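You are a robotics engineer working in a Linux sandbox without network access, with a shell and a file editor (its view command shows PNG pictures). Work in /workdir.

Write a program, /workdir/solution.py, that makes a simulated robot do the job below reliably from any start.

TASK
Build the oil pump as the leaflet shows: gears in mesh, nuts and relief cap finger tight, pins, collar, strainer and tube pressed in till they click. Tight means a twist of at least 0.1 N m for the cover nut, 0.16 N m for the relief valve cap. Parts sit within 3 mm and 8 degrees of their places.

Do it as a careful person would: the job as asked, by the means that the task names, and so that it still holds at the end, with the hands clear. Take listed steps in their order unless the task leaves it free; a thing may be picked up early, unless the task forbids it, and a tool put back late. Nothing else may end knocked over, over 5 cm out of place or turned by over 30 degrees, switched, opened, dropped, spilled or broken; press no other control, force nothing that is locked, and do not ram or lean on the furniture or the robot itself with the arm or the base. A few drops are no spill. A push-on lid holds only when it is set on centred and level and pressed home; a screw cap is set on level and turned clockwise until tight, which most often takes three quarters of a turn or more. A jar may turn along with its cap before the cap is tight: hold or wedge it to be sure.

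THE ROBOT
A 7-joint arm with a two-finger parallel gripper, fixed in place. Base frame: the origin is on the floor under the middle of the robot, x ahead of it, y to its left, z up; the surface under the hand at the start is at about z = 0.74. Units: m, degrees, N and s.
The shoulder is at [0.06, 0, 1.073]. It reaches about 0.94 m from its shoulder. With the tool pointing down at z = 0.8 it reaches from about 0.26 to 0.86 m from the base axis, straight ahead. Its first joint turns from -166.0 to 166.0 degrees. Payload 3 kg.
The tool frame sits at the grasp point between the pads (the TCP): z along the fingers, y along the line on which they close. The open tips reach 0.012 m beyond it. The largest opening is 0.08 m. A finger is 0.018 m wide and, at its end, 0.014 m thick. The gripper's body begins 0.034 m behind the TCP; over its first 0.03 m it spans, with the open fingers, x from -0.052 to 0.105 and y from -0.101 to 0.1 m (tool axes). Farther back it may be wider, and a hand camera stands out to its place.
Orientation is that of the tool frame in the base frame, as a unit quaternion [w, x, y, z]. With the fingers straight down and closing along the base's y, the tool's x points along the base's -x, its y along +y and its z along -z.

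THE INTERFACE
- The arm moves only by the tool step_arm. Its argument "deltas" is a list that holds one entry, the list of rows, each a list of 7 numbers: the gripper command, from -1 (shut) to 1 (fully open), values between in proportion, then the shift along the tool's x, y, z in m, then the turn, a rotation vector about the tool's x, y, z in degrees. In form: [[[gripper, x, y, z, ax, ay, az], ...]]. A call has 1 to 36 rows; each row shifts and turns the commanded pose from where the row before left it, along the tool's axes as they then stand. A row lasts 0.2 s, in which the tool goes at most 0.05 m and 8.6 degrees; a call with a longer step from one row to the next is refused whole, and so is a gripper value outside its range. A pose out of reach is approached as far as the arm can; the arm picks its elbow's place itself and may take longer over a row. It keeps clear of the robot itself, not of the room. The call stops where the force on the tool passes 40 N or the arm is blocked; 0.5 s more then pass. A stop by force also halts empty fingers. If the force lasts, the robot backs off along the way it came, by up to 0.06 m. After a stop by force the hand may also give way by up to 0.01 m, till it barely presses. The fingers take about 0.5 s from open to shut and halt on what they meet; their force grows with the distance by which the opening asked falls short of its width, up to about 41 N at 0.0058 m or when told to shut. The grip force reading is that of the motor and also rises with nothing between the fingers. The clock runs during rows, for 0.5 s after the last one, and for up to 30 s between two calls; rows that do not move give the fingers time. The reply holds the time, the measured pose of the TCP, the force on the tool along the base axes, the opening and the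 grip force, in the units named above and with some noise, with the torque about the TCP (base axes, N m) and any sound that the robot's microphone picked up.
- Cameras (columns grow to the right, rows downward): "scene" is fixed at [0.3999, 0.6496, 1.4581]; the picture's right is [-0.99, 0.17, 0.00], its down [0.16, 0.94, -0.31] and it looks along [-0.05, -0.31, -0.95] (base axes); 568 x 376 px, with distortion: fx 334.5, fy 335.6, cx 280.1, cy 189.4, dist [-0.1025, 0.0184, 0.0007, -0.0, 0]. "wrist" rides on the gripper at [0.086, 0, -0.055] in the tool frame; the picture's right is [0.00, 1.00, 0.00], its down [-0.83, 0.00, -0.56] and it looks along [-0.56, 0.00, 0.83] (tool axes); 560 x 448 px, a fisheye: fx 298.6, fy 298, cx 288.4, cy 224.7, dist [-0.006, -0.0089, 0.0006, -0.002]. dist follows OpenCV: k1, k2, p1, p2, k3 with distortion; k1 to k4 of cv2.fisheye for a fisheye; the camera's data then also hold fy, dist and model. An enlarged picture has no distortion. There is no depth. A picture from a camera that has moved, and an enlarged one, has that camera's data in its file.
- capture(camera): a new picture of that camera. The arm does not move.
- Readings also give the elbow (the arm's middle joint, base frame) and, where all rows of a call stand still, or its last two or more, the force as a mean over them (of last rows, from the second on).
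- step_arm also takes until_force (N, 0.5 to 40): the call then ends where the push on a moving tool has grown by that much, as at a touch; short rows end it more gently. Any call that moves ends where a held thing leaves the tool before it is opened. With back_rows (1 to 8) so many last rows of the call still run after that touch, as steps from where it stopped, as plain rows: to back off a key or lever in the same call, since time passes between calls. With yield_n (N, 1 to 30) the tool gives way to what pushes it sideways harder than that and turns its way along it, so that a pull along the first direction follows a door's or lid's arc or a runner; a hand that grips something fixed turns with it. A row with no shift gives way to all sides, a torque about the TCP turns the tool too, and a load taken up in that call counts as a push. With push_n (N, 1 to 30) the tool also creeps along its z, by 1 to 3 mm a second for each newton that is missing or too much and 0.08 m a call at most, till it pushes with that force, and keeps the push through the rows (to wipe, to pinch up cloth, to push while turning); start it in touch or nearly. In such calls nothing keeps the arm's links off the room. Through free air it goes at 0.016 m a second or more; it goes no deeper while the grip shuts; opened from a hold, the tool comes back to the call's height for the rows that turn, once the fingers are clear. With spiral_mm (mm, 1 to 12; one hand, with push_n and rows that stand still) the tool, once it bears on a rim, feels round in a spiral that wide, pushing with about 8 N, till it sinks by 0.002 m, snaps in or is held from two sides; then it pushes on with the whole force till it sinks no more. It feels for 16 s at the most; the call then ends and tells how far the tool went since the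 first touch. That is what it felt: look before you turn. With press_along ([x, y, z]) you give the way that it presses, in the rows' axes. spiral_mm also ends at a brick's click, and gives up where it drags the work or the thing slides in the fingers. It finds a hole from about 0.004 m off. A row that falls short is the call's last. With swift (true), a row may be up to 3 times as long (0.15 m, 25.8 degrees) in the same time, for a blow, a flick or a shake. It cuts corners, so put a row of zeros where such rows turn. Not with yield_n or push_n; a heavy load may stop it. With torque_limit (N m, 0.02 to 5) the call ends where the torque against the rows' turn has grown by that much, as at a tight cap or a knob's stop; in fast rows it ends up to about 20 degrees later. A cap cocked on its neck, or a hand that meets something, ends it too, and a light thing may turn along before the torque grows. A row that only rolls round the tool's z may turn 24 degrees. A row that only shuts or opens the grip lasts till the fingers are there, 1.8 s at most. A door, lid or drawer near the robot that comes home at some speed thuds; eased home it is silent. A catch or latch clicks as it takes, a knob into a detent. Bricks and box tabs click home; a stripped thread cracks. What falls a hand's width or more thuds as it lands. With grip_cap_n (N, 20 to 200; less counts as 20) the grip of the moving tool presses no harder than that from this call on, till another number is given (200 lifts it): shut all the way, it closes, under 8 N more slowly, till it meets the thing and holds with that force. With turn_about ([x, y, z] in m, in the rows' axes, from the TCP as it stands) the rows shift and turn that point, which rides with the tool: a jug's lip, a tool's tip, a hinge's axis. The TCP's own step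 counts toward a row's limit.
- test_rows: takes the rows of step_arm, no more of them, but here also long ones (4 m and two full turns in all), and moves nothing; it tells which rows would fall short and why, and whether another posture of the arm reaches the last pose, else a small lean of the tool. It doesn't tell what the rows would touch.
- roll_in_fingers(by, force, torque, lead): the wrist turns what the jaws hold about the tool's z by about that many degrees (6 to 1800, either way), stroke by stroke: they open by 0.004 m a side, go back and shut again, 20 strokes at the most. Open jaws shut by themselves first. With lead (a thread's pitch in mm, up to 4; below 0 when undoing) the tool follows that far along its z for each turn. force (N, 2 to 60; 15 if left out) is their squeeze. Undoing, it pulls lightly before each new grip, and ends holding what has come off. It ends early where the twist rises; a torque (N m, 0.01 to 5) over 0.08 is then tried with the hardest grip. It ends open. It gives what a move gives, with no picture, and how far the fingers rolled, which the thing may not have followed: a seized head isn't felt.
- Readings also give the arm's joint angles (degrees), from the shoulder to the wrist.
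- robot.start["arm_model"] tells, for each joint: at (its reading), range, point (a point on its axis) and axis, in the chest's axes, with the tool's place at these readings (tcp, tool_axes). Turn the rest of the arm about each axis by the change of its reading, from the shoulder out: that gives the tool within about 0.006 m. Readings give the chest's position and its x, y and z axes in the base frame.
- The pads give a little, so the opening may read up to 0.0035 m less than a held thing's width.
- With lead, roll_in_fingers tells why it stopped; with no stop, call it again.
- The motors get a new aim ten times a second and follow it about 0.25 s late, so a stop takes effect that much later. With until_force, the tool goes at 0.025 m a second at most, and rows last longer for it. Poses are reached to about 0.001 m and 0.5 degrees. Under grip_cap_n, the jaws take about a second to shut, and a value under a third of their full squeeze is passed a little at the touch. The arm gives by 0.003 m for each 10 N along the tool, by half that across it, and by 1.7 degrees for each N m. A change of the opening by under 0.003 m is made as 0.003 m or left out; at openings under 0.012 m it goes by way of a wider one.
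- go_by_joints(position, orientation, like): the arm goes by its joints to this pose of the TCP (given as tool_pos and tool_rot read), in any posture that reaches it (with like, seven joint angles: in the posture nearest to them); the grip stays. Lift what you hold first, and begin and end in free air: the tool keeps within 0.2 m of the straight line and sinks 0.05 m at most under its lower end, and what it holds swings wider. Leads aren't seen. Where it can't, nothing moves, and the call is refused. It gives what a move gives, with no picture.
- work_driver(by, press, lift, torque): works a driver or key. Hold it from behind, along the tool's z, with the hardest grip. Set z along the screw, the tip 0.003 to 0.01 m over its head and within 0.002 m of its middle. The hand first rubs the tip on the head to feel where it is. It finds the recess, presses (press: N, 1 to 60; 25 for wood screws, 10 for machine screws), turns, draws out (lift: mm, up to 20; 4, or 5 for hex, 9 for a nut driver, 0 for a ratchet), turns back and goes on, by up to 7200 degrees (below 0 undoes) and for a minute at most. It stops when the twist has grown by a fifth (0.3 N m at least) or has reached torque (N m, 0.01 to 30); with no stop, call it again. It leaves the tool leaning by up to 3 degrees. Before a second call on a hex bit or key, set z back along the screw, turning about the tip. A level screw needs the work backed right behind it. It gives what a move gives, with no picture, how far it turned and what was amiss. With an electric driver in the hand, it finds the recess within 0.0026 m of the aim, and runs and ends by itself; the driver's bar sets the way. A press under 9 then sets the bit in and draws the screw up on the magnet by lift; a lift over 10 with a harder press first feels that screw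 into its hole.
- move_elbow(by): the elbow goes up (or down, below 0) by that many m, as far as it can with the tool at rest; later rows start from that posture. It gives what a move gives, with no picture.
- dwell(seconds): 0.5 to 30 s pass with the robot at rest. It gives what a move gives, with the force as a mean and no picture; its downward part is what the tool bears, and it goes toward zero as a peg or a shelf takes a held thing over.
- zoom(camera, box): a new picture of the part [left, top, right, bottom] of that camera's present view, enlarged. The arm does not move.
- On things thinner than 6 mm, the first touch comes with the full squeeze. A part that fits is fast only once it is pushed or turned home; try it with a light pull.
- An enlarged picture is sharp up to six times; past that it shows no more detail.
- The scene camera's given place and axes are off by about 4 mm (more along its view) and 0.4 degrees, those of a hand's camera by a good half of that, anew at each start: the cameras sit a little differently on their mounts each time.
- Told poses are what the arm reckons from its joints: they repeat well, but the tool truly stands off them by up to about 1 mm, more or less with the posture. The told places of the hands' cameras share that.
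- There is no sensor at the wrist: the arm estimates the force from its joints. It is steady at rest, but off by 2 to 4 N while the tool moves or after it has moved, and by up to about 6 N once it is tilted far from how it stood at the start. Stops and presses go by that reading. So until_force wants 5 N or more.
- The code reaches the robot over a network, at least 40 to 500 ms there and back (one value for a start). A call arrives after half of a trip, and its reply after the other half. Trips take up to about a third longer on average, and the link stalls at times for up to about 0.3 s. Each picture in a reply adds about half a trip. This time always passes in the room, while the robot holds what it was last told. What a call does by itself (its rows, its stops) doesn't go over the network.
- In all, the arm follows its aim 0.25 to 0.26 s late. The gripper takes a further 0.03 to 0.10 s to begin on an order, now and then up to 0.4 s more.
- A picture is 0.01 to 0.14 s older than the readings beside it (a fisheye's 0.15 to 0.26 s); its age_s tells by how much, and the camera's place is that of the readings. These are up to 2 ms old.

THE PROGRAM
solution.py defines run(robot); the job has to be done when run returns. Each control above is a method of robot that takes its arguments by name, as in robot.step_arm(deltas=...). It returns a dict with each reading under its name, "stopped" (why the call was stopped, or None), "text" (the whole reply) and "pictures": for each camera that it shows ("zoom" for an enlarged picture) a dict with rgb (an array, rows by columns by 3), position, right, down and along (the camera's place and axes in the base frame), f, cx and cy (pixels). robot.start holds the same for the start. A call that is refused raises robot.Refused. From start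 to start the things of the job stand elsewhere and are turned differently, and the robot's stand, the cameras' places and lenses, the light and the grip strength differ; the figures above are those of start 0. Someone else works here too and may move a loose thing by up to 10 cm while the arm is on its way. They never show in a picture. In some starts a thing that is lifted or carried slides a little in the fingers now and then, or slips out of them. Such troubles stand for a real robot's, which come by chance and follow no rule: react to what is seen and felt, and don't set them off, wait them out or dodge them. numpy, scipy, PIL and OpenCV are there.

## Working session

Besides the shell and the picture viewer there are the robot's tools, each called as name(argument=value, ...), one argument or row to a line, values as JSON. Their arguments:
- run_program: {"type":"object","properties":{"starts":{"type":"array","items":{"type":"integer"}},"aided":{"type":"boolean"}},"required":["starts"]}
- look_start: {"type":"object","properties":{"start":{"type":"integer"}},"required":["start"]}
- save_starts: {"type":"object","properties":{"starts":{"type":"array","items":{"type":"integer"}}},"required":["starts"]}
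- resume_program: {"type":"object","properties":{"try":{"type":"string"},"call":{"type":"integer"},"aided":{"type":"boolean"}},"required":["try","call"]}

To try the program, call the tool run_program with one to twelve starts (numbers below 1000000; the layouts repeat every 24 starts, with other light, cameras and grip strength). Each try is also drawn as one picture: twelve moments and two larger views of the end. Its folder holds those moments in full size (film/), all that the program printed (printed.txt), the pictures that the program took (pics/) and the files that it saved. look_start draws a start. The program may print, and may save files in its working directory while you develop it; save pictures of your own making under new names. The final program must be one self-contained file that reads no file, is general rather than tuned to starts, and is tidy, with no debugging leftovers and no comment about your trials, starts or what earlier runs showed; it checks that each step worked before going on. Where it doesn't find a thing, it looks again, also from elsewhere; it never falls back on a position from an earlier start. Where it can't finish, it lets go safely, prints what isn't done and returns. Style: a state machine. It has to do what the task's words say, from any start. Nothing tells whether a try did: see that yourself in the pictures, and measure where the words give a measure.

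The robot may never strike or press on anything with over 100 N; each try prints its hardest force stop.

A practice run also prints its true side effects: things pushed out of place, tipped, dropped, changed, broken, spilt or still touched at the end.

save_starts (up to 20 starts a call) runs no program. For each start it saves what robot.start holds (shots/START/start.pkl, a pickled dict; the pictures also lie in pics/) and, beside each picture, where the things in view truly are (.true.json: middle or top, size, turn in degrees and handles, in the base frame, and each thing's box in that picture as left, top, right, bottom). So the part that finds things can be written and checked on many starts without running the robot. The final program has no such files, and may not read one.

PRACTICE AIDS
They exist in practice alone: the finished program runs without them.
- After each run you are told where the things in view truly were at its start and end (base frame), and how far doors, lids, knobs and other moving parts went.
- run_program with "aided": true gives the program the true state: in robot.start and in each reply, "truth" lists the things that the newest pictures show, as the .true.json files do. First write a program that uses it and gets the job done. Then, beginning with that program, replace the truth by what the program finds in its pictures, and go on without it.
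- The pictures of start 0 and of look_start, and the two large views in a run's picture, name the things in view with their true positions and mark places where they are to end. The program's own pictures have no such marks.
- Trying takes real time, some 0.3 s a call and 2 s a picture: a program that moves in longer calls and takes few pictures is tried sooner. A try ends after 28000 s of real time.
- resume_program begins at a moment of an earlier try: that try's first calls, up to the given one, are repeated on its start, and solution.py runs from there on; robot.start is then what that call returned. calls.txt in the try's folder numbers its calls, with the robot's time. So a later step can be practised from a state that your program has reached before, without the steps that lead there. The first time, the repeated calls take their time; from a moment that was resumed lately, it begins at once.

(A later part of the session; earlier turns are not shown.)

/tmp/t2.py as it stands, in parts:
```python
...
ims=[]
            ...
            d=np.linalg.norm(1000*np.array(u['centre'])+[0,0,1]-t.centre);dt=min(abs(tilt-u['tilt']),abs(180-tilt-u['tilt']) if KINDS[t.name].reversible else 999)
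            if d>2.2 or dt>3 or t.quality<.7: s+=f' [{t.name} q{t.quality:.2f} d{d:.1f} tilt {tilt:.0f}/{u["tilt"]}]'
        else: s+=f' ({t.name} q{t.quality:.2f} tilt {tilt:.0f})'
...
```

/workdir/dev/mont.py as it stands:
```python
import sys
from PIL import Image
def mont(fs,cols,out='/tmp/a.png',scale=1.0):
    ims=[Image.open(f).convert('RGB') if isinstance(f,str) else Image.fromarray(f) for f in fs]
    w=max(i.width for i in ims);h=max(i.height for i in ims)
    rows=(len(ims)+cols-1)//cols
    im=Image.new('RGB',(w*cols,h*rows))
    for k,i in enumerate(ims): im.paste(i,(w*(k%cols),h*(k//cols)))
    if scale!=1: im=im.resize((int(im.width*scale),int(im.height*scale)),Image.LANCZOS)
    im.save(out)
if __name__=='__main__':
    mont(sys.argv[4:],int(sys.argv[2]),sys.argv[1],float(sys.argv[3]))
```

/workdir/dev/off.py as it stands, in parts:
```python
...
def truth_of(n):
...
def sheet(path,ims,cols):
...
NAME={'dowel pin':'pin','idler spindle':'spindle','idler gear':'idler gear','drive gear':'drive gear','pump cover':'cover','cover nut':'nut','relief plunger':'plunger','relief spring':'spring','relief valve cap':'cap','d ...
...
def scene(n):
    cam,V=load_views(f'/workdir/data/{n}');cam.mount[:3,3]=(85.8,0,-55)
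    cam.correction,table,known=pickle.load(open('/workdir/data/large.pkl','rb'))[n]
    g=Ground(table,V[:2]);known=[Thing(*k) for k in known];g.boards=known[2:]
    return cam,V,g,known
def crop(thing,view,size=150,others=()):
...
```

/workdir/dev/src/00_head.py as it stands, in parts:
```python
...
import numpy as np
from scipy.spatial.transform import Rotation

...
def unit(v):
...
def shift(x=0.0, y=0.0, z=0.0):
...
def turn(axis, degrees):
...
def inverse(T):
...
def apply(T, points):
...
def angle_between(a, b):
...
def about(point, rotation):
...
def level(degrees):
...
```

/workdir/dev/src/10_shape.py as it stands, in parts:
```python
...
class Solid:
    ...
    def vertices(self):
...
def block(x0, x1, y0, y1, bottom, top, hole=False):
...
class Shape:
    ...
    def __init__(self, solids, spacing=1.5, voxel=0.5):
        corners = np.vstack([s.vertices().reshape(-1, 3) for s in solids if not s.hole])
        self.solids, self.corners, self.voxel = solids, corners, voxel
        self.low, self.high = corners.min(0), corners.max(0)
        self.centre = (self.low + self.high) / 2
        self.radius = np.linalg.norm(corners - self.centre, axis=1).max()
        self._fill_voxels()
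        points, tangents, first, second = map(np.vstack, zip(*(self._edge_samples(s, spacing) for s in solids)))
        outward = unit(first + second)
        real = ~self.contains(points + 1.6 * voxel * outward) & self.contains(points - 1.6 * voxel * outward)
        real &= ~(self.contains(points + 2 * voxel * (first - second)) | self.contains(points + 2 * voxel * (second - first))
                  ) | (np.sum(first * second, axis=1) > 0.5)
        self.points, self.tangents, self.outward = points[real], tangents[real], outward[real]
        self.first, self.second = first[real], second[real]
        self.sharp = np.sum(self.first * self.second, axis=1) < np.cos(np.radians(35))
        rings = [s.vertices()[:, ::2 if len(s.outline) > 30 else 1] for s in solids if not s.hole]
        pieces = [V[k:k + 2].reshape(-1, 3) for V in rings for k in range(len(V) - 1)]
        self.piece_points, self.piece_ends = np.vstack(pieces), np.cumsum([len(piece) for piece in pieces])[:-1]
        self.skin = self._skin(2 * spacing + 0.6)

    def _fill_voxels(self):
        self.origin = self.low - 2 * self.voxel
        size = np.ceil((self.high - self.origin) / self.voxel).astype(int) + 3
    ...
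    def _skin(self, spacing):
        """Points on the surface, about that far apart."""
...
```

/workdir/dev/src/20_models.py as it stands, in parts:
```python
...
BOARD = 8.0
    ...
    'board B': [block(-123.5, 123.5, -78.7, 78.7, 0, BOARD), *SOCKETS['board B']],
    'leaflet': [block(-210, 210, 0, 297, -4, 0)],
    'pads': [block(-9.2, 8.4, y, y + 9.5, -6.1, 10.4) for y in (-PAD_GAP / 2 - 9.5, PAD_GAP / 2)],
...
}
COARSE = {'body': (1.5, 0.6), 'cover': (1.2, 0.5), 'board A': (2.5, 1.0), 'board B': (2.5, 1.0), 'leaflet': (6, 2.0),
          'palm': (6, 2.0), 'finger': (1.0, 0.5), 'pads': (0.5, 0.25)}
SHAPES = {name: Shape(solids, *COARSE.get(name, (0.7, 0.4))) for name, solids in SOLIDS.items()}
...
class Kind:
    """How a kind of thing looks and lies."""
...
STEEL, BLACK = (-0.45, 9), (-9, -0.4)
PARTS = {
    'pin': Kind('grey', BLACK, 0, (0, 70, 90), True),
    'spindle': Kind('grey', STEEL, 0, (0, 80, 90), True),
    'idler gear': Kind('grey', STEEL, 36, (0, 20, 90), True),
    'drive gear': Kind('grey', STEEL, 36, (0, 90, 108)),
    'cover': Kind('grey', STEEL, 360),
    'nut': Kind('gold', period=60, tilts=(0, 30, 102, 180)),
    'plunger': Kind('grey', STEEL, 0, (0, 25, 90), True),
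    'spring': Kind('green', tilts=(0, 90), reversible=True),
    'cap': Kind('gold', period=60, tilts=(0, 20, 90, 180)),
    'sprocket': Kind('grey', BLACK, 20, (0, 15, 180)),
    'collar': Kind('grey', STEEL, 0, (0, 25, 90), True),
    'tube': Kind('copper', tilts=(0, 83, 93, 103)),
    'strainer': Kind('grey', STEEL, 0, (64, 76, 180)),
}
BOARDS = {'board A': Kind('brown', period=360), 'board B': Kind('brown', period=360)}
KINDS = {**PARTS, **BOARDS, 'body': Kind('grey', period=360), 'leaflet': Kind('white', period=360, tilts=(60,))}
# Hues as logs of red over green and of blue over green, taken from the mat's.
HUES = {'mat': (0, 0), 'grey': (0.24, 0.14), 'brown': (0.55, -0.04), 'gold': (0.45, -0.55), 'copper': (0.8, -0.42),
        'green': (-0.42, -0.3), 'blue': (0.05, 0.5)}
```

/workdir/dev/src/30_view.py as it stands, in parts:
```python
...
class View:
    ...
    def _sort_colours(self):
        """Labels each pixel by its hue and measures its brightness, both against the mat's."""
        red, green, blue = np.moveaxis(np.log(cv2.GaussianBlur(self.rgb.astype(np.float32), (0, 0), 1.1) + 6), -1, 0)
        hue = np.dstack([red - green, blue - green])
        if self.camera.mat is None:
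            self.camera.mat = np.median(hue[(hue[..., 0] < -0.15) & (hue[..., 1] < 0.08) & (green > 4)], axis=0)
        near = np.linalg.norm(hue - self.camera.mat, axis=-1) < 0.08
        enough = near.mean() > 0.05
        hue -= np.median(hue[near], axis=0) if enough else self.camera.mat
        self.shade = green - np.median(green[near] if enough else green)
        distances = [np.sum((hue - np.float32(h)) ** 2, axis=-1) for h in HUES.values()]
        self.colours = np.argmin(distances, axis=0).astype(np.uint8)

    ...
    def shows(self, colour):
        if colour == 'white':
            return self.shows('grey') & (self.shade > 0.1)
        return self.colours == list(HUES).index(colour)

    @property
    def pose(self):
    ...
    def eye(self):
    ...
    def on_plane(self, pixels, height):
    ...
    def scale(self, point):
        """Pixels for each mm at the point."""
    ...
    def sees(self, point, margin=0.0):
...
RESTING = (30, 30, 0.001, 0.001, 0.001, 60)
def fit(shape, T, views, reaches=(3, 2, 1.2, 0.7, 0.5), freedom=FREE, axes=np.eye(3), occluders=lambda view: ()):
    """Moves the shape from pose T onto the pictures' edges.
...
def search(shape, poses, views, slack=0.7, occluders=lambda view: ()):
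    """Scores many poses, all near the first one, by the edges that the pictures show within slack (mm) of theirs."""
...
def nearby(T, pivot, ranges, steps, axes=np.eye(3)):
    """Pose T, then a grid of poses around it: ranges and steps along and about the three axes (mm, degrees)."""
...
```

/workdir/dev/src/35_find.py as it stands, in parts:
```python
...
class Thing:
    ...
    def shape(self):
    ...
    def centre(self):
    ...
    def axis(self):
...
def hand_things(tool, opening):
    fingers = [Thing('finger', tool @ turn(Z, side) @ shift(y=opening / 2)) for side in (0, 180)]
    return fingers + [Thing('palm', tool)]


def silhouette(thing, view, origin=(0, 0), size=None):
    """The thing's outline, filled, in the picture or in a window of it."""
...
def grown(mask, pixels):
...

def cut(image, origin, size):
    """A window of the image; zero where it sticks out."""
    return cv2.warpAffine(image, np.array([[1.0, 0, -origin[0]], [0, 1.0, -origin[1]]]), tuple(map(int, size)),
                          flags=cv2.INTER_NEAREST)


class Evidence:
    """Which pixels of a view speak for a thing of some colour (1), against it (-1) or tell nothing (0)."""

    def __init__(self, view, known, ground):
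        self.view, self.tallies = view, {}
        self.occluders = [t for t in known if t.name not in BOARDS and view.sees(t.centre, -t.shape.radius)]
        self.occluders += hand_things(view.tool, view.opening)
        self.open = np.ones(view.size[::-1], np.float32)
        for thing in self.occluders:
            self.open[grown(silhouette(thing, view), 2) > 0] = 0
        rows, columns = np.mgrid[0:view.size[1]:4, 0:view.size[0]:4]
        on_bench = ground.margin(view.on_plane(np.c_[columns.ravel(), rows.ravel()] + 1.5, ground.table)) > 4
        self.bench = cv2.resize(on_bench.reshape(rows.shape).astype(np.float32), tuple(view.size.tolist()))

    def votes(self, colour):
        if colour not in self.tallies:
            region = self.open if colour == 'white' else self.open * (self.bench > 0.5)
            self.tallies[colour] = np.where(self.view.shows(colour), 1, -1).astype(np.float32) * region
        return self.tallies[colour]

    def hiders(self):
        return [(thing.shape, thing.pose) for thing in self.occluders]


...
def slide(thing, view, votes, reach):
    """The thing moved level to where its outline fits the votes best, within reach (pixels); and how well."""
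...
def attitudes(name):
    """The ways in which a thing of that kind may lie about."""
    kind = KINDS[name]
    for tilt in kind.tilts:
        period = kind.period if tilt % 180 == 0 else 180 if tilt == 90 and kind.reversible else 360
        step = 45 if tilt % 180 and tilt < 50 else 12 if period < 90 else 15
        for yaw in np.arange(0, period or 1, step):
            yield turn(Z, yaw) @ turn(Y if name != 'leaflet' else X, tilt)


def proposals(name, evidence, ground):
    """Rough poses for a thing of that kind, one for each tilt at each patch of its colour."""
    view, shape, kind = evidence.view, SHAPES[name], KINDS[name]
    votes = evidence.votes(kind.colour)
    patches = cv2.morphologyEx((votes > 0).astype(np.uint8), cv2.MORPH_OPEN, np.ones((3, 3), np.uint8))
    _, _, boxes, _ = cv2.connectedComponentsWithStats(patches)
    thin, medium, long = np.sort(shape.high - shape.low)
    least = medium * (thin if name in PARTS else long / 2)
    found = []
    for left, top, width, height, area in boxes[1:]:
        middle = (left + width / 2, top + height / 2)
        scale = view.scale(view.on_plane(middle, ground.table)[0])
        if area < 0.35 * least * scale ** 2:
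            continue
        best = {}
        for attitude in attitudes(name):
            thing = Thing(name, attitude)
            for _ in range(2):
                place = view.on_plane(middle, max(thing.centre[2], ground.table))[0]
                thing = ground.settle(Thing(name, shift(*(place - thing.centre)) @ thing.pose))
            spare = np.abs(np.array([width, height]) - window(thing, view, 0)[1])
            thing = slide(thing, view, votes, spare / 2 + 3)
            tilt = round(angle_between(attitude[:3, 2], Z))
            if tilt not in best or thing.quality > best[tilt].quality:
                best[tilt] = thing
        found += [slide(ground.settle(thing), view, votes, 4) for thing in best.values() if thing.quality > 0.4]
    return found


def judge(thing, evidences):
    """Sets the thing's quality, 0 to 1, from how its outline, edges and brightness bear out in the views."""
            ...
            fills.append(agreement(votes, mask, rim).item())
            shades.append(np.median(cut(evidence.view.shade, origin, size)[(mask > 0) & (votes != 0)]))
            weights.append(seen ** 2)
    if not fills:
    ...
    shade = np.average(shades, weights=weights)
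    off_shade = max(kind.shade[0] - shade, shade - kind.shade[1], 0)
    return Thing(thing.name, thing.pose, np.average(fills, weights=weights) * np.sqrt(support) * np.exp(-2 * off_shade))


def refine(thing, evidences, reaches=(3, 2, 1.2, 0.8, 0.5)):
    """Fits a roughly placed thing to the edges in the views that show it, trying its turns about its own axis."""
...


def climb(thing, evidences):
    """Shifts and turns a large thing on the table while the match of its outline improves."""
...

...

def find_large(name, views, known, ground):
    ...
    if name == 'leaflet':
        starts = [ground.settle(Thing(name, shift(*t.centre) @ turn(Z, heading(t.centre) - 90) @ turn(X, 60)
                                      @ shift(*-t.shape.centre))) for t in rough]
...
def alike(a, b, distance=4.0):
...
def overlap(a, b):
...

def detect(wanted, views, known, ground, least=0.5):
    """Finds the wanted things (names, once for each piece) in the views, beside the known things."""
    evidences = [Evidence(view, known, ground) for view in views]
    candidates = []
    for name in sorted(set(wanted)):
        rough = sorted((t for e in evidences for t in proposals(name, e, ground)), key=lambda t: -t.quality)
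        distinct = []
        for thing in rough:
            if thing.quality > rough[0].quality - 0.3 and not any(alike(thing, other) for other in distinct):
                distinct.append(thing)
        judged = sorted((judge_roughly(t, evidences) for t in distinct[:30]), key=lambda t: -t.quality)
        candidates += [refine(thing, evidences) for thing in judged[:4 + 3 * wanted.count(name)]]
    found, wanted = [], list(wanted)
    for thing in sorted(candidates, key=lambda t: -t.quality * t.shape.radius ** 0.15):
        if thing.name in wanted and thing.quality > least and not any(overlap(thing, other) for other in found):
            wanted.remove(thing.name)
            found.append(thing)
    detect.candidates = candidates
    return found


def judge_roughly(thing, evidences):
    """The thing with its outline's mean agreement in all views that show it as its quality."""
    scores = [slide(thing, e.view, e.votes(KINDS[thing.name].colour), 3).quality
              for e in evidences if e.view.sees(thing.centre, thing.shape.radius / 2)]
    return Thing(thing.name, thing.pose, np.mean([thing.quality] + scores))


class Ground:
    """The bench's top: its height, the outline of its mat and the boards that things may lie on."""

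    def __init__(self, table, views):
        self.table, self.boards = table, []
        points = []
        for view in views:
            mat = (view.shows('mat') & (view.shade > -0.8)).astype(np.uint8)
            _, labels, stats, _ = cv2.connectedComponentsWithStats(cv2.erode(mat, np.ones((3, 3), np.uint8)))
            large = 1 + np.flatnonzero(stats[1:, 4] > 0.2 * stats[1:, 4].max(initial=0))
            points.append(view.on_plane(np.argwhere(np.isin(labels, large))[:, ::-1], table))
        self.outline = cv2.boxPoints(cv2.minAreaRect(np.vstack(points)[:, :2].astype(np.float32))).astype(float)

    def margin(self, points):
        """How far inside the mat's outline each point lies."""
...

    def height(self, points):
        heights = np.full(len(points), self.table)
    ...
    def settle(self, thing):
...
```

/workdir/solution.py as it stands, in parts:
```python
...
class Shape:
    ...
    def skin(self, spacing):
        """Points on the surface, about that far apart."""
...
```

```bash
cd /workdir && python3 - <<'EOF'
p='/workdir/dev/src/35_find.py';s=open(p).read()
s=s.replace("    off_shade = max(","    judge.parts = (np.average(fills, weights=weights), support, shade)\n    off_shade = max(")
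open(p,'w').write(s)
EOF
cat > /tmp/t1.py <<'EOF'
exec(open('/workdir/dev/off.py').read())
import collections
S=collections.defaultdict(list);ims=[]
for n in range(12):
    cam,V,g,known=scene(n);tiles=[v for v in V if v.name=='tile'];E=[Evidence(v,known,g) for v in tiles]
    F=[Thing(*p) for p in pickle.load(open(f'data/parts{n}.pkl','rb'))];F=[f for f in F if f.name!='pin']
    for u in truth_of(n):
        if u['name']=='dowel pin':
            c=[refine(Thing('pin',shift(*1000*np.array(u['centre'])+[0,0,1])@turn(Z,a)@turn(Y,90)@shift(z=-11)),E) for a in range(0,180,30)];F.append(max(c,key=lambda t:t.quality))
    for t in F:
        e=[e for e in E if e.view.sees(t.centre,t.shape.radius/2)];judge(t,e);S[t.name].append(judge.parts)
        if n in (0,3,7,9) and e and not (t.name=='nut' and len(S['nut'])%4): ims.append(crop(t,max(e,key=lambda e:e.view.margin(t.centre)).view))
for k,a in S.items(): print(f'{k:11}',*[np.percentile(np.array(a)[:,i],[0,20,50,100]) for i in range(3)])
sheet('/tmp/a.png',ims,11)
EOF
python3 /tmp/t1.py
```

```text
strainer    [0.9  0.94 0.97 0.99] [0.63 0.66 0.73 0.86] [-0.22 -0.06  0.12  0.38]
cap         [0.91 0.91 0.93 0.97] [0.79 0.82 0.86 0.9 ] [0.12 0.18 0.21 0.32]
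spring      [0.85 0.88 0.92 0.98] [0.85 0.88 0.89 0.94] [0.03 0.08 0.18 0.42]
drive gear  [0.82 0.85 0.88 0.97] [0.6  0.61 0.64 0.77] [-0.09 -0.02  0.06  0.16]
spindle     [0.86 0.94 0.96 0.98] [0.51 0.72 0.79 0.87] [0.04 0.11 0.2  0.36]
idler gear  [0.84 0.85 0.91 0.93] [0.66 0.67 0.71 0.76] [0.02 0.06 0.14 0.25]
collar      [0.89 0.91 0.94 0.97] [0.48 0.68 0.72 0.8 ] [0.04 0.11 0.15 0.22]
nut         [0.81 0.87 0.89 0.95] [0.62 0.71 0.75 0.86] [-0.23 -0.11 -0.06  0.16]
plunger     [0.87 0.89 0.91 0.94] [0.68 0.71 0.73 0.81] [0.07 0.15 0.21 0.3 ]
sprocket    [0.87 0.93 0.94 0.96] [0.44 0.46 0.49 0.58] [-0.88 -0.78 -0.7  -0.63]
tube        [0.7  0.72 0.74 0.8 ] [0.65 0.67 0.73 0.8 ] [-0.18 -0.14 -0.06  0.03]
cover       [0.93 0.95 0.98 0.99] [0.26 0.35 0.78 0.94] [0.28 0.31 0.37 0.49]
pin         [0.66 0.71 0.75 0.89] [0.54 0.71 0.78 0.87] [-1.08 -0.97 -0.88 -0.73]
```

View /tmp/a.png

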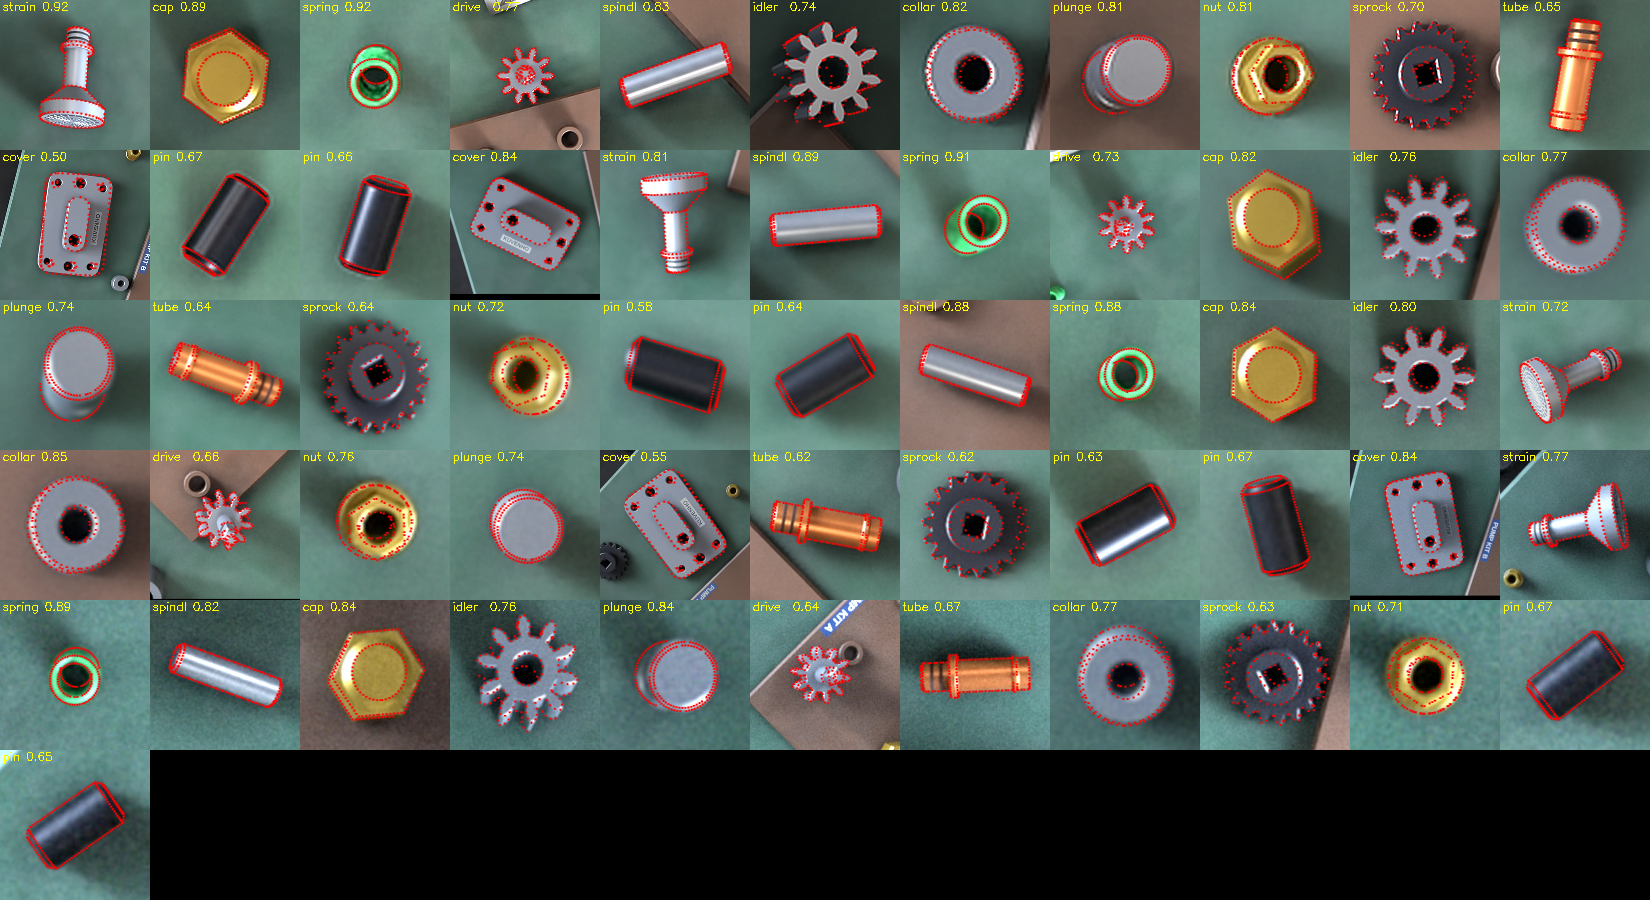

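```bash
cd /workdir && python3 - <<'EOF'
p='/workdir/dev/src/30_view.py';s=open(p).read()
s=s.replace("np.moveaxis(np.log(cv2.GaussianBlur(self.rgb.astype(np.float32), (0, 0), 1.1) + 6), -1, 0)","np.moveaxis(cv2.GaussianBlur(np.log(self.rgb.astype(np.float32) + 6), (0, 0), 1.1), -1, 0)")
s=s.replace('''            return self.shows('grey') & (self.shade > 0.1)
''','''            return self.shows('grey') & (self.shade > 0.1)
        if colour == 'black':
            return (self.shows('grey') | self.shows('mat') & (self.shade < -0.7)) & (self.shade < -0.3)
''')
open(p,'w').write(s)
p='/workdir/dev/src/20_models.py';s=open(p).read()
s=s.replace("Kind('grey', BLACK,","Kind('black', BLACK,")
s=s.replace("    'leaflet': [block","    'label': [block(-37, 37, 0, 19, BOARD - 1, BOARD)],\n    'leaflet': [block").replace("'leaflet': (6, 2.0),","'leaflet': (6, 2.0),\n          'label': (3, 1.0),")
s=s.replace("'copper': (0.8, -0.42)","'copper': (0.72, -0.36)")
open(p,'w').write(s)
p='/workdir/dev/src/35_find.py';s=open(p).read()
s=s.replace('''        self.open = np.ones(view.size[::-1], np.float32)
        for thing in self.occluders:
''','''        self.open = np.ones(view.size[::-1], np.int8)
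        labels = [Thing('label', board.pose @ shift(y=board.shape.low[1])) for board in ground.boards]
        for thing in self.occluders + [label for label in labels if view.sees(label.centre, -40)]:
''')
s=s.replace("self.bench = cv2.resize(on_bench.reshape(rows.shape).astype(np.float32), tuple(view.size.tolist()))","self.bench = cv2.resize(on_bench.reshape(rows.shape).astype(np.float32), tuple(view.size.tolist())) > 0.5")
s=s.replace('''self.open * (self.bench > 0.5)
            self.tallies[colour] = np.where(self.view.shows(colour), 1, -1).astype(np.float32) * region''','''self.open * self.bench
            self.tallies[colour] = np.where(self.view.shows(colour), region, -region)''')
a=s.index("def cut(");b=s.index("class Evidence")
s=s[:a]+'''def cut(image, origin, size):
    """A window of the image; zero where it sticks out."""
    part = np.zeros(size[::-1], np.float32)
    (x0, y0), (x1, y1) = np.maximum(origin, 0), np.minimum(origin + size, image.shape[::-1])
    if x1 > x0 and y1 > y0:
        part[y0 - origin[1]:y1 - origin[1], x0 - origin[0]:x1 - origin[0]] = image[y0:y1, x0:x1]
    return part


'''+s[b:]
s=s.replace("def proposals(name, evidence, ground):","def proposals(name, evidence, ground, rivals=()):")
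s=s.replace('''    """Rough poses for a thing of that kind, one for each tilt at each patch of its colour."""''','''    """Rough poses for such a thing, one for each tilt at each patch of its colour that no two rival views show better."""''')
s=s.replace('''        scale = view.scale(view.on_plane(middle, ground.table)[0])
        if area < 0.35 * least * scale ** 2:
            continue
''','''        spot = view.on_plane(middle, ground.table + 15)[0]
        better = sum(rival.margin(spot) > view.margin(spot) for rival in rivals)
        if area < 0.3 * least * view.scale(spot) ** 2 or better > 1:
            continue
''')
a=s.index("def refine(");b=s.index("def climb(")
s=s[:a]+'''def refine(thing, evidences, ground):
    """Fits a roughly placed part to the edges in the views that show it best."""
    evidences = [e for e in evidences if e.view.sees(thing.centre, -thing.shape.radius / 3)]
    evidences = sorted(evidences, key=lambda e: -e.view.scale(thing.centre) * max(e.view.margin(thing.centre), 1) ** 0.3)
    hiders = {evidence.view: evidence.hiders() for evidence in evidences[:4]}
    views, shape, T, period = list(hiders), thing.shape, thing.pose, KINDS[thing.name].period
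    step = 60 / shape.radius
    stages = [((2, 2, 0, 0, 0, 9 if thing.axis[2] < 0.95 or period == 360 else 0), np.eye(3))]
    if 0 < period < 360:
        stages.insert(0, ((1, 1, 0, 0, 0, period / 2), T[:3, :3]))
    for ranges, axes in stages:
        poses = nearby(T, apply(T, shape.centre), ranges, (1, 1, 1, 1, 1, step), axes)
        T = poses[search(shape, poses, views, 0.5, hiders.get).argmax()]
    freedom = (30, 30, 30 if len(views) > 1 else 0.3, 30, 30, 60)
    thing = judge(Thing(thing.name, fit(shape, T, views, (2.5, 1.5, 1, 0.7, 0.5), freedom, occluders=hiders.get)),
                  evidences[:4])
    afloat = abs(thing.pose[2, 3] - ground.settle(thing).pose[2, 3])
    return Thing(thing.name, thing.pose, thing.quality * np.interp(afloat, (3, 9), (1, 0.8)))


'''+s[b:]
a=s.index("def detect(");b=s.index("def judge_roughly")
s=s[:a]+'''def detect(wanted, views, known, ground, least=0.5):
    """Finds the wanted parts (a name for each piece) in the views, beside the known things: large ones first."""
    found = []
    for large in (True, False):
        names = [name for name in wanted if (SHAPES[name].radius > 27.5) == large]
        evidences = [Evidence(view, known + found, ground) for view in views]
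        candidates = [thing for name in sorted(set(names)) for thing in
                      candidates_for(name, 3 + 3 * names.count(name), evidences, ground) if thing.quality > least]
        detect.candidates = candidates + ([] if large else detect.candidates)
        found += assign(names, candidates)
    return found


def candidates_for(name, most, evidences, ground):
    views = [evidence.view for evidence in evidences]
    distinct = []
    for thing in sorted((t for e in evidences for t in proposals(name, e, ground, views)), key=lambda t: -t.quality):
        if not any(alike(thing, other, 2.0) for other in distinct):
            distinct.append(thing)
    judged = sorted((judge_roughly(thing, evidences) for thing in distinct[:3 * most]), key=lambda t: -t.quality)
    return [refine(thing, evidences, ground) for thing in judged[:most]]


def assign(names, candidates):
    """Gives each name at most one candidate and each place at most one name, for the best total quality."""
    places = []
    for thing in sorted(candidates, key=lambda t: -t.quality):
        place = next((place for place in places if overlap(thing, next(iter(place.values())))), None)
        if place is None:
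            places.append({thing.name: thing})
        else:
            place.setdefault(thing.name, thing)
    gains = np.array([[place[name].quality if name in place else 0 for place in places] for name in names])
    rows, columns = linear_sum_assignment(gains.reshape(len(names), len(places)), maximize=True)
    return [places[column][names[row]] for row, column in zip(rows, columns) if gains[row, column] > 0]


'''+s[b:]
open(p,'w').write(s)
p='/workdir/dev/src/00_head.py';s=open(p).read()
s=s.replace("from scipy.spatial","from scipy.optimize import linear_sum_assignment\nfrom scipy.spatial");open(p,'w').write(s)
EOF
python3 -c "
exec(open('/workdir/dev/off.py').read())
print({k:round(s.radius,1) for k,s in SHAPES.items()})"
sed -i 's/if d>2.2 or dt>3 or t.quality<.7/if d>2.7 or dt>6 or t.quality<.6/' /tmp/t2.py
(python3 /tmp/t2.py 0 1 2 3 4 5 > /tmp/o1 2>&1 & python3 /tmp/t2.py 6 7 8 9 10 11 > /tmp/o2 2>&1; wait); cat /tmp/o1 /tmp/o2 | sed 's/np.float64//g;s/\(\.[0-9][0-9]\)[0-9]*/\1/g'
```

```text
{'body': np.float64(95.9), 'pin': np.float64(11.9), 'spindle': np.float64(25.6), 'idler gear': np.float64(26.8), 'drive gear': np.float64(45.5), 'cover': np.float64(74.5), 'nut': np.float64(10.7), 'plunger': np.float64(13.1), 'spring': np.float64(16.0), 'cap': np.float64(21.1), 'sprocket': np.float64(28.2), 'collar': np.float64(12.2), 'tube': np.float64(31.3), 'strainer': np.float64(49.6), 'board A': np.float64(161.8), 'board B': np.float64(146.9), 'label': np.float64(38.2), 'leaflet': np.float64(257.2), 'pads': np.float64(31.9), 'finger': np.float64(30.0), 'palm': np.float64(105.5)}
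0 34 s missing ['pin']  (tube q0.71 tilt 94) (strainer q0.92 tilt 75) | stray None rival ((-0.09), 'cap', 'cap')
1 34 s missing []  [sprocket q0.58 d1.5 tilt 2/0] (tube q0.63 tilt 92) | stray ((0.64), 'spindle') rival ((-0.01), 'nut', 'nut')
2 33 s missing []  [pin q0.78 d1.4 tilt 83/90] [spindle q0.77 d417.1 tilt 92/90] (tube q0.65 tilt 96) (strainer q0.81 tilt 68) | stray ((0.71), 'spindle') rival ((-0.06), 'pin', 'pin')
3 32 s missing []  [sprocket q0.54 d2.7 tilt 2/0] (tube q0.69 tilt 93) (strainer q0.81 tilt 75) | stray ((0.55), 'spindle') rival ((-0.01), 'collar', 'collar')
4 37 s missing []  [sprocket q0.58 d2.5 tilt 1/0] (tube q0.63 tilt 90) (strainer q0.75 tilt 75) | stray ((0.67), 'spindle') rival ((-0.00), 'pin', 'pin')
5 37 s missing ['strainer']  (tube q0.69 tilt 94) | stray ((0.54), 'spindle') rival ((-0.00), 'pin', 'pin')
6 42 s missing ['pin', 'tube']  [pin q0.59 d1.2 tilt 80/90] (strainer q0.84 tilt 75) | stray ((0.61), 'spindle') rival ((-0.01), 'pin', 'pin')
7 37 s missing []  [pin q0.60 d1.2 tilt 82/90] [sprocket q0.59 d0.5 tilt 1/0] (tube q0.68 tilt 92) | stray ((0.64), 'idler gear') rival ((-0.00), 'pin', 'pin')
8 35 s missing ['tube']  [pin q0.51 d1.3 tilt 91/90] [pin q0.70 d0.5 tilt 76/90] [sprocket q0.58 d1.2 tilt 1/0] (strainer q0.85 tilt 75) | stray ((0.64), 'spindle') rival ((-0.03), 'collar', 'collar')
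9 33 s missing ['sprocket']  [pin q0.53 d0.8 tilt 89/90] (tube q0.72 tilt 94) (strainer q0.78 tilt 76) | stray ((0.61), 'idler gear') rival ((-0.01), 'collar', 'collar')
10 34 s missing ['tube']  [sprocket q0.58 d1.4 tilt 0/0] [collar q0.58 d3.2 tilt 28/38] (strainer q0.78 tilt 75) | stray ((0.78), 'spindle') rival ((-0.00), 'collar', 'collar')
11 39 s missing []  [sprocket q0.56 d0.9 tilt 2/0] | stray ((0.68), 'spindle') rival ((-0.04), 'nut', 'nut')
```

```bash
cd /workdir && python3 - <<'EOF'
p='/workdir/dev/src/35_find.py';s=open(p).read()
s=s.replace('''            self.tallies[colour] = np.where(self.view.shows(colour), region, -region)''','''            against = region * ~self.view.shows(AKIN[colour]) if colour in AKIN else region
            self.tallies[colour] = np.where(self.view.shows(colour), region, -against)''')
s=s.replace("[(mask > 0) & (votes != 0)]))","[mask * cut(evidence.open, origin, size) > 0]))")
open(p,'w').write(s)
p='/workdir/dev/src/20_models.py';s=open(p).read()
s+="AKIN = {'black': 'grey'}  # a highlight on a black part looks grey\n"
open(p,'w').write(s)
p='/tmp/t2.py';s=open(p).read()
s+='''    bad=[t for t in F if t.quality<.65 or t.name=='spindle']+sorted(rest,key=lambda t:-t.quality)[:2]
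    ims+=[crop(t,max(tiles,key=lambda v:v.margin(t.centre)),130) for t in bad]
    for nm in miss:
        for u in tr:
            if NAME.get(u['name'])==nm:
                t=Thing(nm,shift(*1000*np.array(u['centre'])-SHAPES[nm].centre),-n);ims.append(crop(t,max(tiles,key=lambda v:v.margin(t.centre)),130))
sheet(f'/tmp/s{sys.argv[1]}.png',ims,12)
'''
open(p,'w').write(s)
EOF
(python3 /tmp/t2.py 0 1 2 3 4 5 > /tmp/o1 2>&1 & python3 /tmp/t2.py 6 7 8 9 10 11 > /tmp/o2 2>&1; wait); cat /tmp/o1 /tmp/o2 | sed 's/np.float64//g;s/\(\.[0-9][0-9]\)[0-9]*/\1/g'; python3 -c "
import cv2,numpy as np;cv2.imwrite('/tmp/a.png',np.vstack([cv2.imread('/tmp/s0.png'),cv2.imread('/tmp/s6.png')]))"
```

```text
0 47 s missing []  (tube q0.71 tilt 94) (strainer q0.92 tilt 75) | stray None rival ((-0.09), 'cap', 'cap')
1 47 s missing []  [sprocket q0.59 d1.5 tilt 2/0] (tube q0.63 tilt 92) | stray ((0.64), 'spindle') rival ((-0.01), 'nut', 'nut')
2 45 s missing []  [pin q0.80 d1.4 tilt 83/90] [spindle q0.77 d417.1 tilt 92/90] (tube q0.65 tilt 96) (strainer q0.81 tilt 68) | stray ((0.71), 'spindle') rival ((-0.06), 'pin', 'pin')
3 46 s missing []  [sprocket q0.57 d2.7 tilt 2/0] (tube q0.69 tilt 93) (strainer q0.81 tilt 75) | stray ((0.55), 'spindle') rival ((-0.01), 'collar', 'collar')
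4 48 s missing []  [sprocket q0.59 d2.4 tilt 0/0] (tube q0.63 tilt 90) (strainer q0.75 tilt 75) | stray ((0.67), 'spindle') rival ((-0.00), 'pin', 'pin')
5 50 s missing ['strainer']  (tube q0.69 tilt 94) | stray ((0.54), 'spindle') rival ((-0.00), 'pin', 'pin')
6 56 s missing ['tube']  [pin q0.67 d1.0 tilt 71/90] [pin q0.60 d0.9 tilt 83/90] (strainer q0.84 tilt 75) | stray ((0.61), 'spindle') rival ((-0.00), 'pin', 'pin')
7 49 s missing []  (tube q0.68 tilt 92) | stray ((0.64), 'idler gear') rival ((-0.00), 'pin', 'pin')
8 48 s missing ['pin', 'tube']  [pin q0.75 d0.5 tilt 76/90] [sprocket q0.59 d1.2 tilt 1/0] (strainer q0.85 tilt 75) | stray ((0.64), 'spindle') rival ((-0.02), 'pin', 'pin')
9 45 s missing ['sprocket']  (tube q0.72 tilt 94) (strainer q0.78 tilt 76) | stray ((0.61), 'idler gear') rival ((-0.01), 'collar', 'collar')
10 41 s missing ['tube']  [sprocket q0.59 d1.4 tilt 0/0] [collar q0.58 d3.2 tilt 28/38] (strainer q0.78 tilt 75) | stray ((0.78), 'spindle') rival ((-0.00), 'collar', 'collar')
11 50 s missing []  [sprocket q0.59 d0.7 tilt 2/0] | stray ((0.68), 'spindle') rival ((-0.04), 'nut', 'nut')
```

View /tmp/a.png

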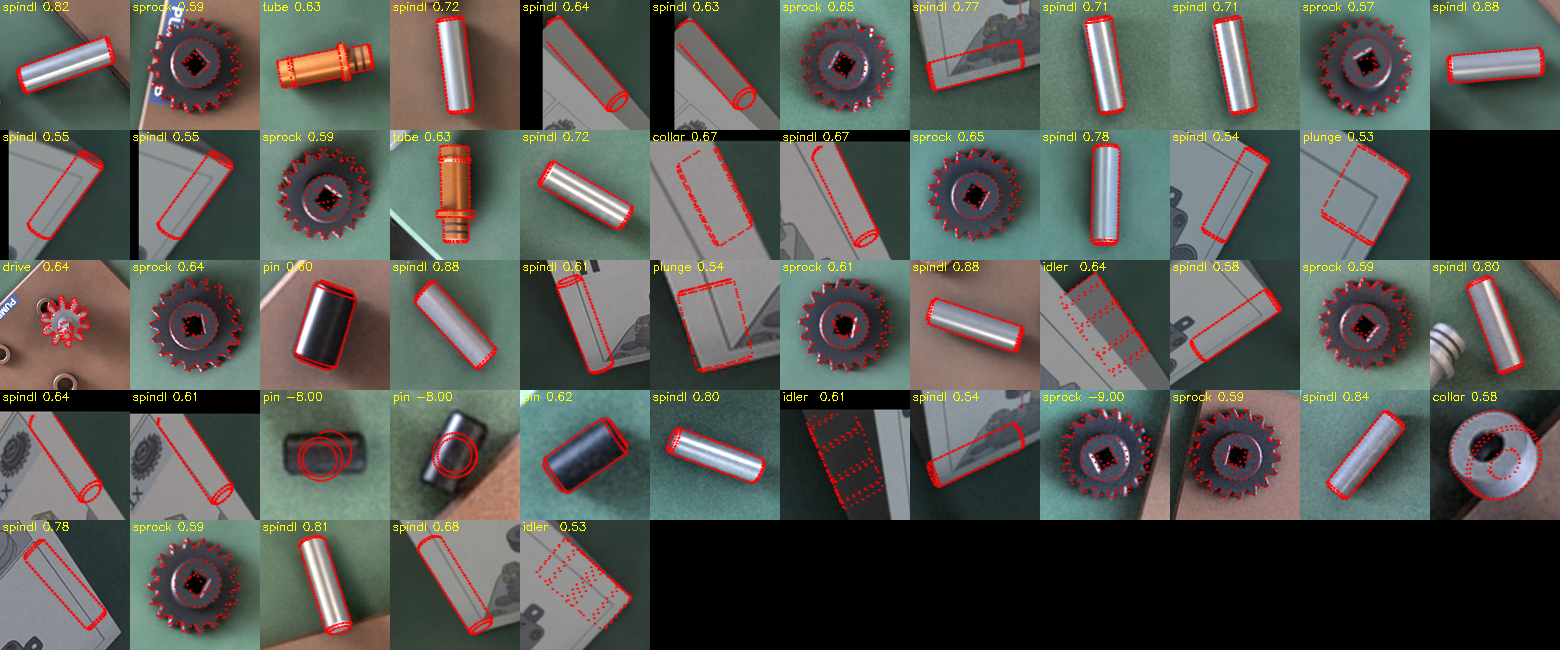

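```bash
cd /workdir && python3 - <<'EOF'
p='/workdir/dev/src/35_find.py';s=open(p).read()
s=s.replace('''            self.open[grown(silhouette(thing, view), 2) > 0] = 0
''','''            fringe = 14 * view.scale(thing.centre) if thing.name == 'leaflet' else 2
            self.open[grown(silhouette(thing, view), min(fringe, 30)) > 0] = 0
''')
s=s.replace('''        on_bench = ground.margin(view.on_plane(np.c_[columns.ravel(), rows.ravel()] + 1.5, ground.table)) > 4
''','''        spots = view.on_plane(np.c_[columns.ravel(), rows.ravel()] + 1.5, ground.table)
        on_bench = ground.margin(spots) > 3
        for thing in known:
            if thing.name == 'leaflet':
                along, behind, _ = apply(inverse(thing.pose), spots).T
                on_bench &= (np.abs(along) > 230) | (behind < 0)
''')
a=s.index("    def height(self, points):")
s=s[:a]+'''    def lay(self, things):
        """Draws the height map anew, with these level things on the table."""
        self.boards = [thing for thing in things if thing.name in BOARDS]
        self.corner = self.outline.min(0) - 50
        self.relief = np.zeros(np.ceil(np.ptp(self.outline, axis=0) + 100).astype(int)[::-1], np.uint8)
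        tops = [apply(t.pose, solid.vertices()[-1]) for t in things for solid in t.shape.solids if not solid.hole]
        for top in sorted(tops, key=lambda top: top[0, 2]):
            ring = np.round(8 * (top[:, :2] - self.corner)).astype(np.int32)
            cv2.fillConvexPoly(self.relief, ring, int(round(top[0, 2] - self.table)), shift=3)

    def height(self, points):
        cells = np.clip(np.round(points[..., :2] - self.corner).astype(int), 0, np.array(self.relief.shape[::-1]) - 1)
        return self.table + self.relief[cells[..., 1], cells[..., 0]]

    def lower(self, thing):
        """The thing raised or lowered until it just touches the ground."""
        points = apply(thing.pose, thing.shape.hull)
        floor = self.height(points) if thing.name in PARTS else self.table
        return Thing(thing.name, shift(z=np.max(floor - points[:, 2])) @ thing.pose, thing.quality)

    def settle(self, thing):
        """The thing lowered and tipped as far as its weight would tip it."""
        def weight_point(t):
            return apply(t.pose, t.shape.weight_point)

        thing = self.lower(thing)
        side = unit(np.cross(Z, thing.axis))
        axes = [side, -side] if abs(thing.axis[2]) < 0.7 else [level(a) for a in range(0, 360, 30)]
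        for angle in (4, 1):
            for _ in range(12):
                tipped = [self.lower(Thing(thing.name, about(weight_point(thing), turn(axis, angle)) @ thing.pose,
                                           thing.quality)) for axis in axes]
                lowest = min(tipped, key=lambda t: weight_point(t)[2])
                if weight_point(lowest)[2] > weight_point(thing)[2] - 0.005 * angle:
                    break
                thing = lowest
        return thing
'''
s=s.replace("        self.table, self.boards = table, []\n","        self.table = table\n").replace(".astype(np.float32))).astype(float)\n",".astype(np.float32))).astype(float)\n        self.lay([])\n")
s=s.replace("thing = ground.settle(Thing(name, shift(*(place","thing = ground.lower(Thing(name, shift(*(place").replace("starts = [ground.settle(","starts = [ground.lower(")
s=s.replace('''        found += [slide(ground.settle(thing), view, votes, 4) for thing in best.values() if thing.quality > 0.4]
''','''        for thing in best.values():
            if thing.quality > 0.4:
                found += [slide(rest, view, votes, 4) for rest in resting_poses(thing, ground)]
''')
s=s.replace('''def judge(thing''','''def resting_poses(thing, ground):
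    """How the thing may rest at about this place: one way on even ground, several at an edge."""
    if thing.name not in PARTS or np.ptp(ground.height(apply(thing.pose, 1.2 * thing.shape.hull - 0.2 * thing.shape.centre))) == 0:
        return [ground.lower(thing)]
    rests = [ground.lower(thing)]
    for offset in [np.zeros(3)] + [3 * level(angle) for angle in range(0, 360, 90)]:
        rest = ground.settle(Thing(thing.name, shift(*offset) @ thing.pose))
        if not any(angle_between(rest.axis, other.axis) < 6 and abs(rest.centre[2] - other.centre[2]) < 3 for other in rests):
            rests.append(rest)
    return rests


def judge(thing''')
s=s.replace('''        step = 45 if tilt % 180 and tilt < 50 else 12 if period < 90 else 15
        for yaw in np.arange(0, period or 1, step):''','''        for yaw in np.arange(0, period or 1, 12 if period < 90 else 15):''')
a=s.index("    freedom = (30, 30, 30 if len(views)");b=s.index("def climb(")
s=s[:a]+'''    reaches = (2.5, 1.5, 1, 0.7, 0.5)
    free = Thing(thing.name, fit(shape, T, views, reaches, (30, 30, 30 if len(views) > 1 else 0.1, 30, 30, 60),
                                 occluders=hiders.get))
    rest = ground.settle(free)
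    afloat = np.linalg.norm(rest.centre - free.centre)
    rest = judge(Thing(thing.name, fit(shape, rest.pose, views, reaches[1:], RESTING, occluders=hiders.get)), evidences[:4])
    free = judge(free, evidences[:4])
    free.quality *= np.interp(afloat, (3, 9), (0.93, 0.8))
    return max(rest, free, key=lambda t: t.quality)


'''+s[b:]
open(p,'w').write(s)
p='/workdir/dev/src/10_shape.py';s=open(p).read()
s=s.replace('''        self.skin = self._skin(2 * spacing + 0.6)
''','''        self.skin = self._skin(2 * spacing + 0.6)
        self.hull = np.vstack([self.piece_points, self.skin[::max(1, len(self.skin) // 500)]])
        self.weight_point = self.origin + voxel * (np.argwhere(self.grid[::2, ::2, ::2]).mean(0)[::-1] * 2 + 0.5)
''');open(p,'w').write(s)
p='/workdir/dev/src/20_models.py';s=open(p).read()
for a,b in (("(0, 70, 90)","(0, 90)"),("(0, 80, 90)","(0, 90)"),("(0, 20, 90)","(0, 90)"),("(0, 30, 102, 180)","(0, 100, 180)"),("(0, 25, 90)","(0, 90)"),("(0, 20, 90, 180)","(0, 90, 180)"),("(0, 15, 180)","(0, 180)"),("(0, 83, 93, 103)","(0, 93)"),("(64, 76, 180)","(60, 76, 180)")): s=s.replace(a,b)
open(p,'w').write(s)
p='/workdir/dev/off.py';s=open(p).read()
s=s.replace("g.boards=known[2:]","g.lay(known[1:]);known[0]=climb(known[0],[Evidence(v,[],g) for v in V if v.name in('over','tile')])");open(p,'w').write(s)
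EOF
(python3 /tmp/t2.py 0 1 2 3 4 5 > /tmp/o1 2>&1 & python3 /tmp/t2.py 6 7 8 9 10 11 > /tmp/o2 2>&1; wait); cat /tmp/o1 /tmp/o2 | sed 's/np.float64//g;s/\(\.[0-9][0-9]\)[0-9]*/\1/g'
```

```text
0 36 s missing []  (tube q0.72 tilt 93) (strainer q0.90 tilt 76) | stray None rival ((-0.13), 'cap', 'cap')
1 40 s missing []  [sprocket q0.59 d1.8 tilt 0/0] (tube q0.63 tilt 93) | stray None rival ((-0.11), 'cap', 'cap')
2 42 s missing []  (tube q0.63 tilt 93) (strainer q0.83 tilt 69) | stray None rival ((-0.10), 'nut', 'nut')
3 37 s missing []  [sprocket q0.58 d2.9 tilt 0/0] (tube q0.68 tilt 93) (strainer q0.80 tilt 76) | stray None rival ((-0.14), 'cap', 'cap')
4 36 s missing []  [sprocket q0.59 d2.0 tilt 0/0] (tube q0.61 tilt 94) (strainer q0.74 tilt 76) | stray None rival ((-0.14), 'cap', 'cap')
5 39 s missing []  (tube q0.68 tilt 94) (strainer q0.79 tilt 91) | stray None rival ((-0.12), 'cap', 'cap')
6 41 s missing ['tube']  [collar q0.83 d0.5 tilt 10/0] (strainer q0.83 tilt 75) | stray None rival ((-0.10), 'cap', 'cap')
7 38 s missing []  (tube q0.68 tilt 93) | stray None rival ((-0.11), 'cap', 'cap')
8 44 s missing ['tube']  [pin q0.50 d1.3 tilt 91/90] [sprocket q0.59 d1.3 tilt 0/0] (strainer q0.82 tilt 76) | stray None rival ((-0.14), 'cap', 'cap')
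9 37 s missing ['sprocket']  (tube q0.72 tilt 94) (strainer q0.78 tilt 76) | stray None rival ((-0.11), 'nut', 'nut')
10 38 s missing ['tube']  [sprocket q0.58 d1.4 tilt 0/0] (strainer q0.78 tilt 75) | stray None rival ((-0.10), 'cap', 'cap')
11 44 s missing []  [pin q0.69 d1.5 tilt 77/90] [sprocket q0.59 d1.0 tilt 0/0] | stray None rival ((-0.06), 'nut', 'nut')
```

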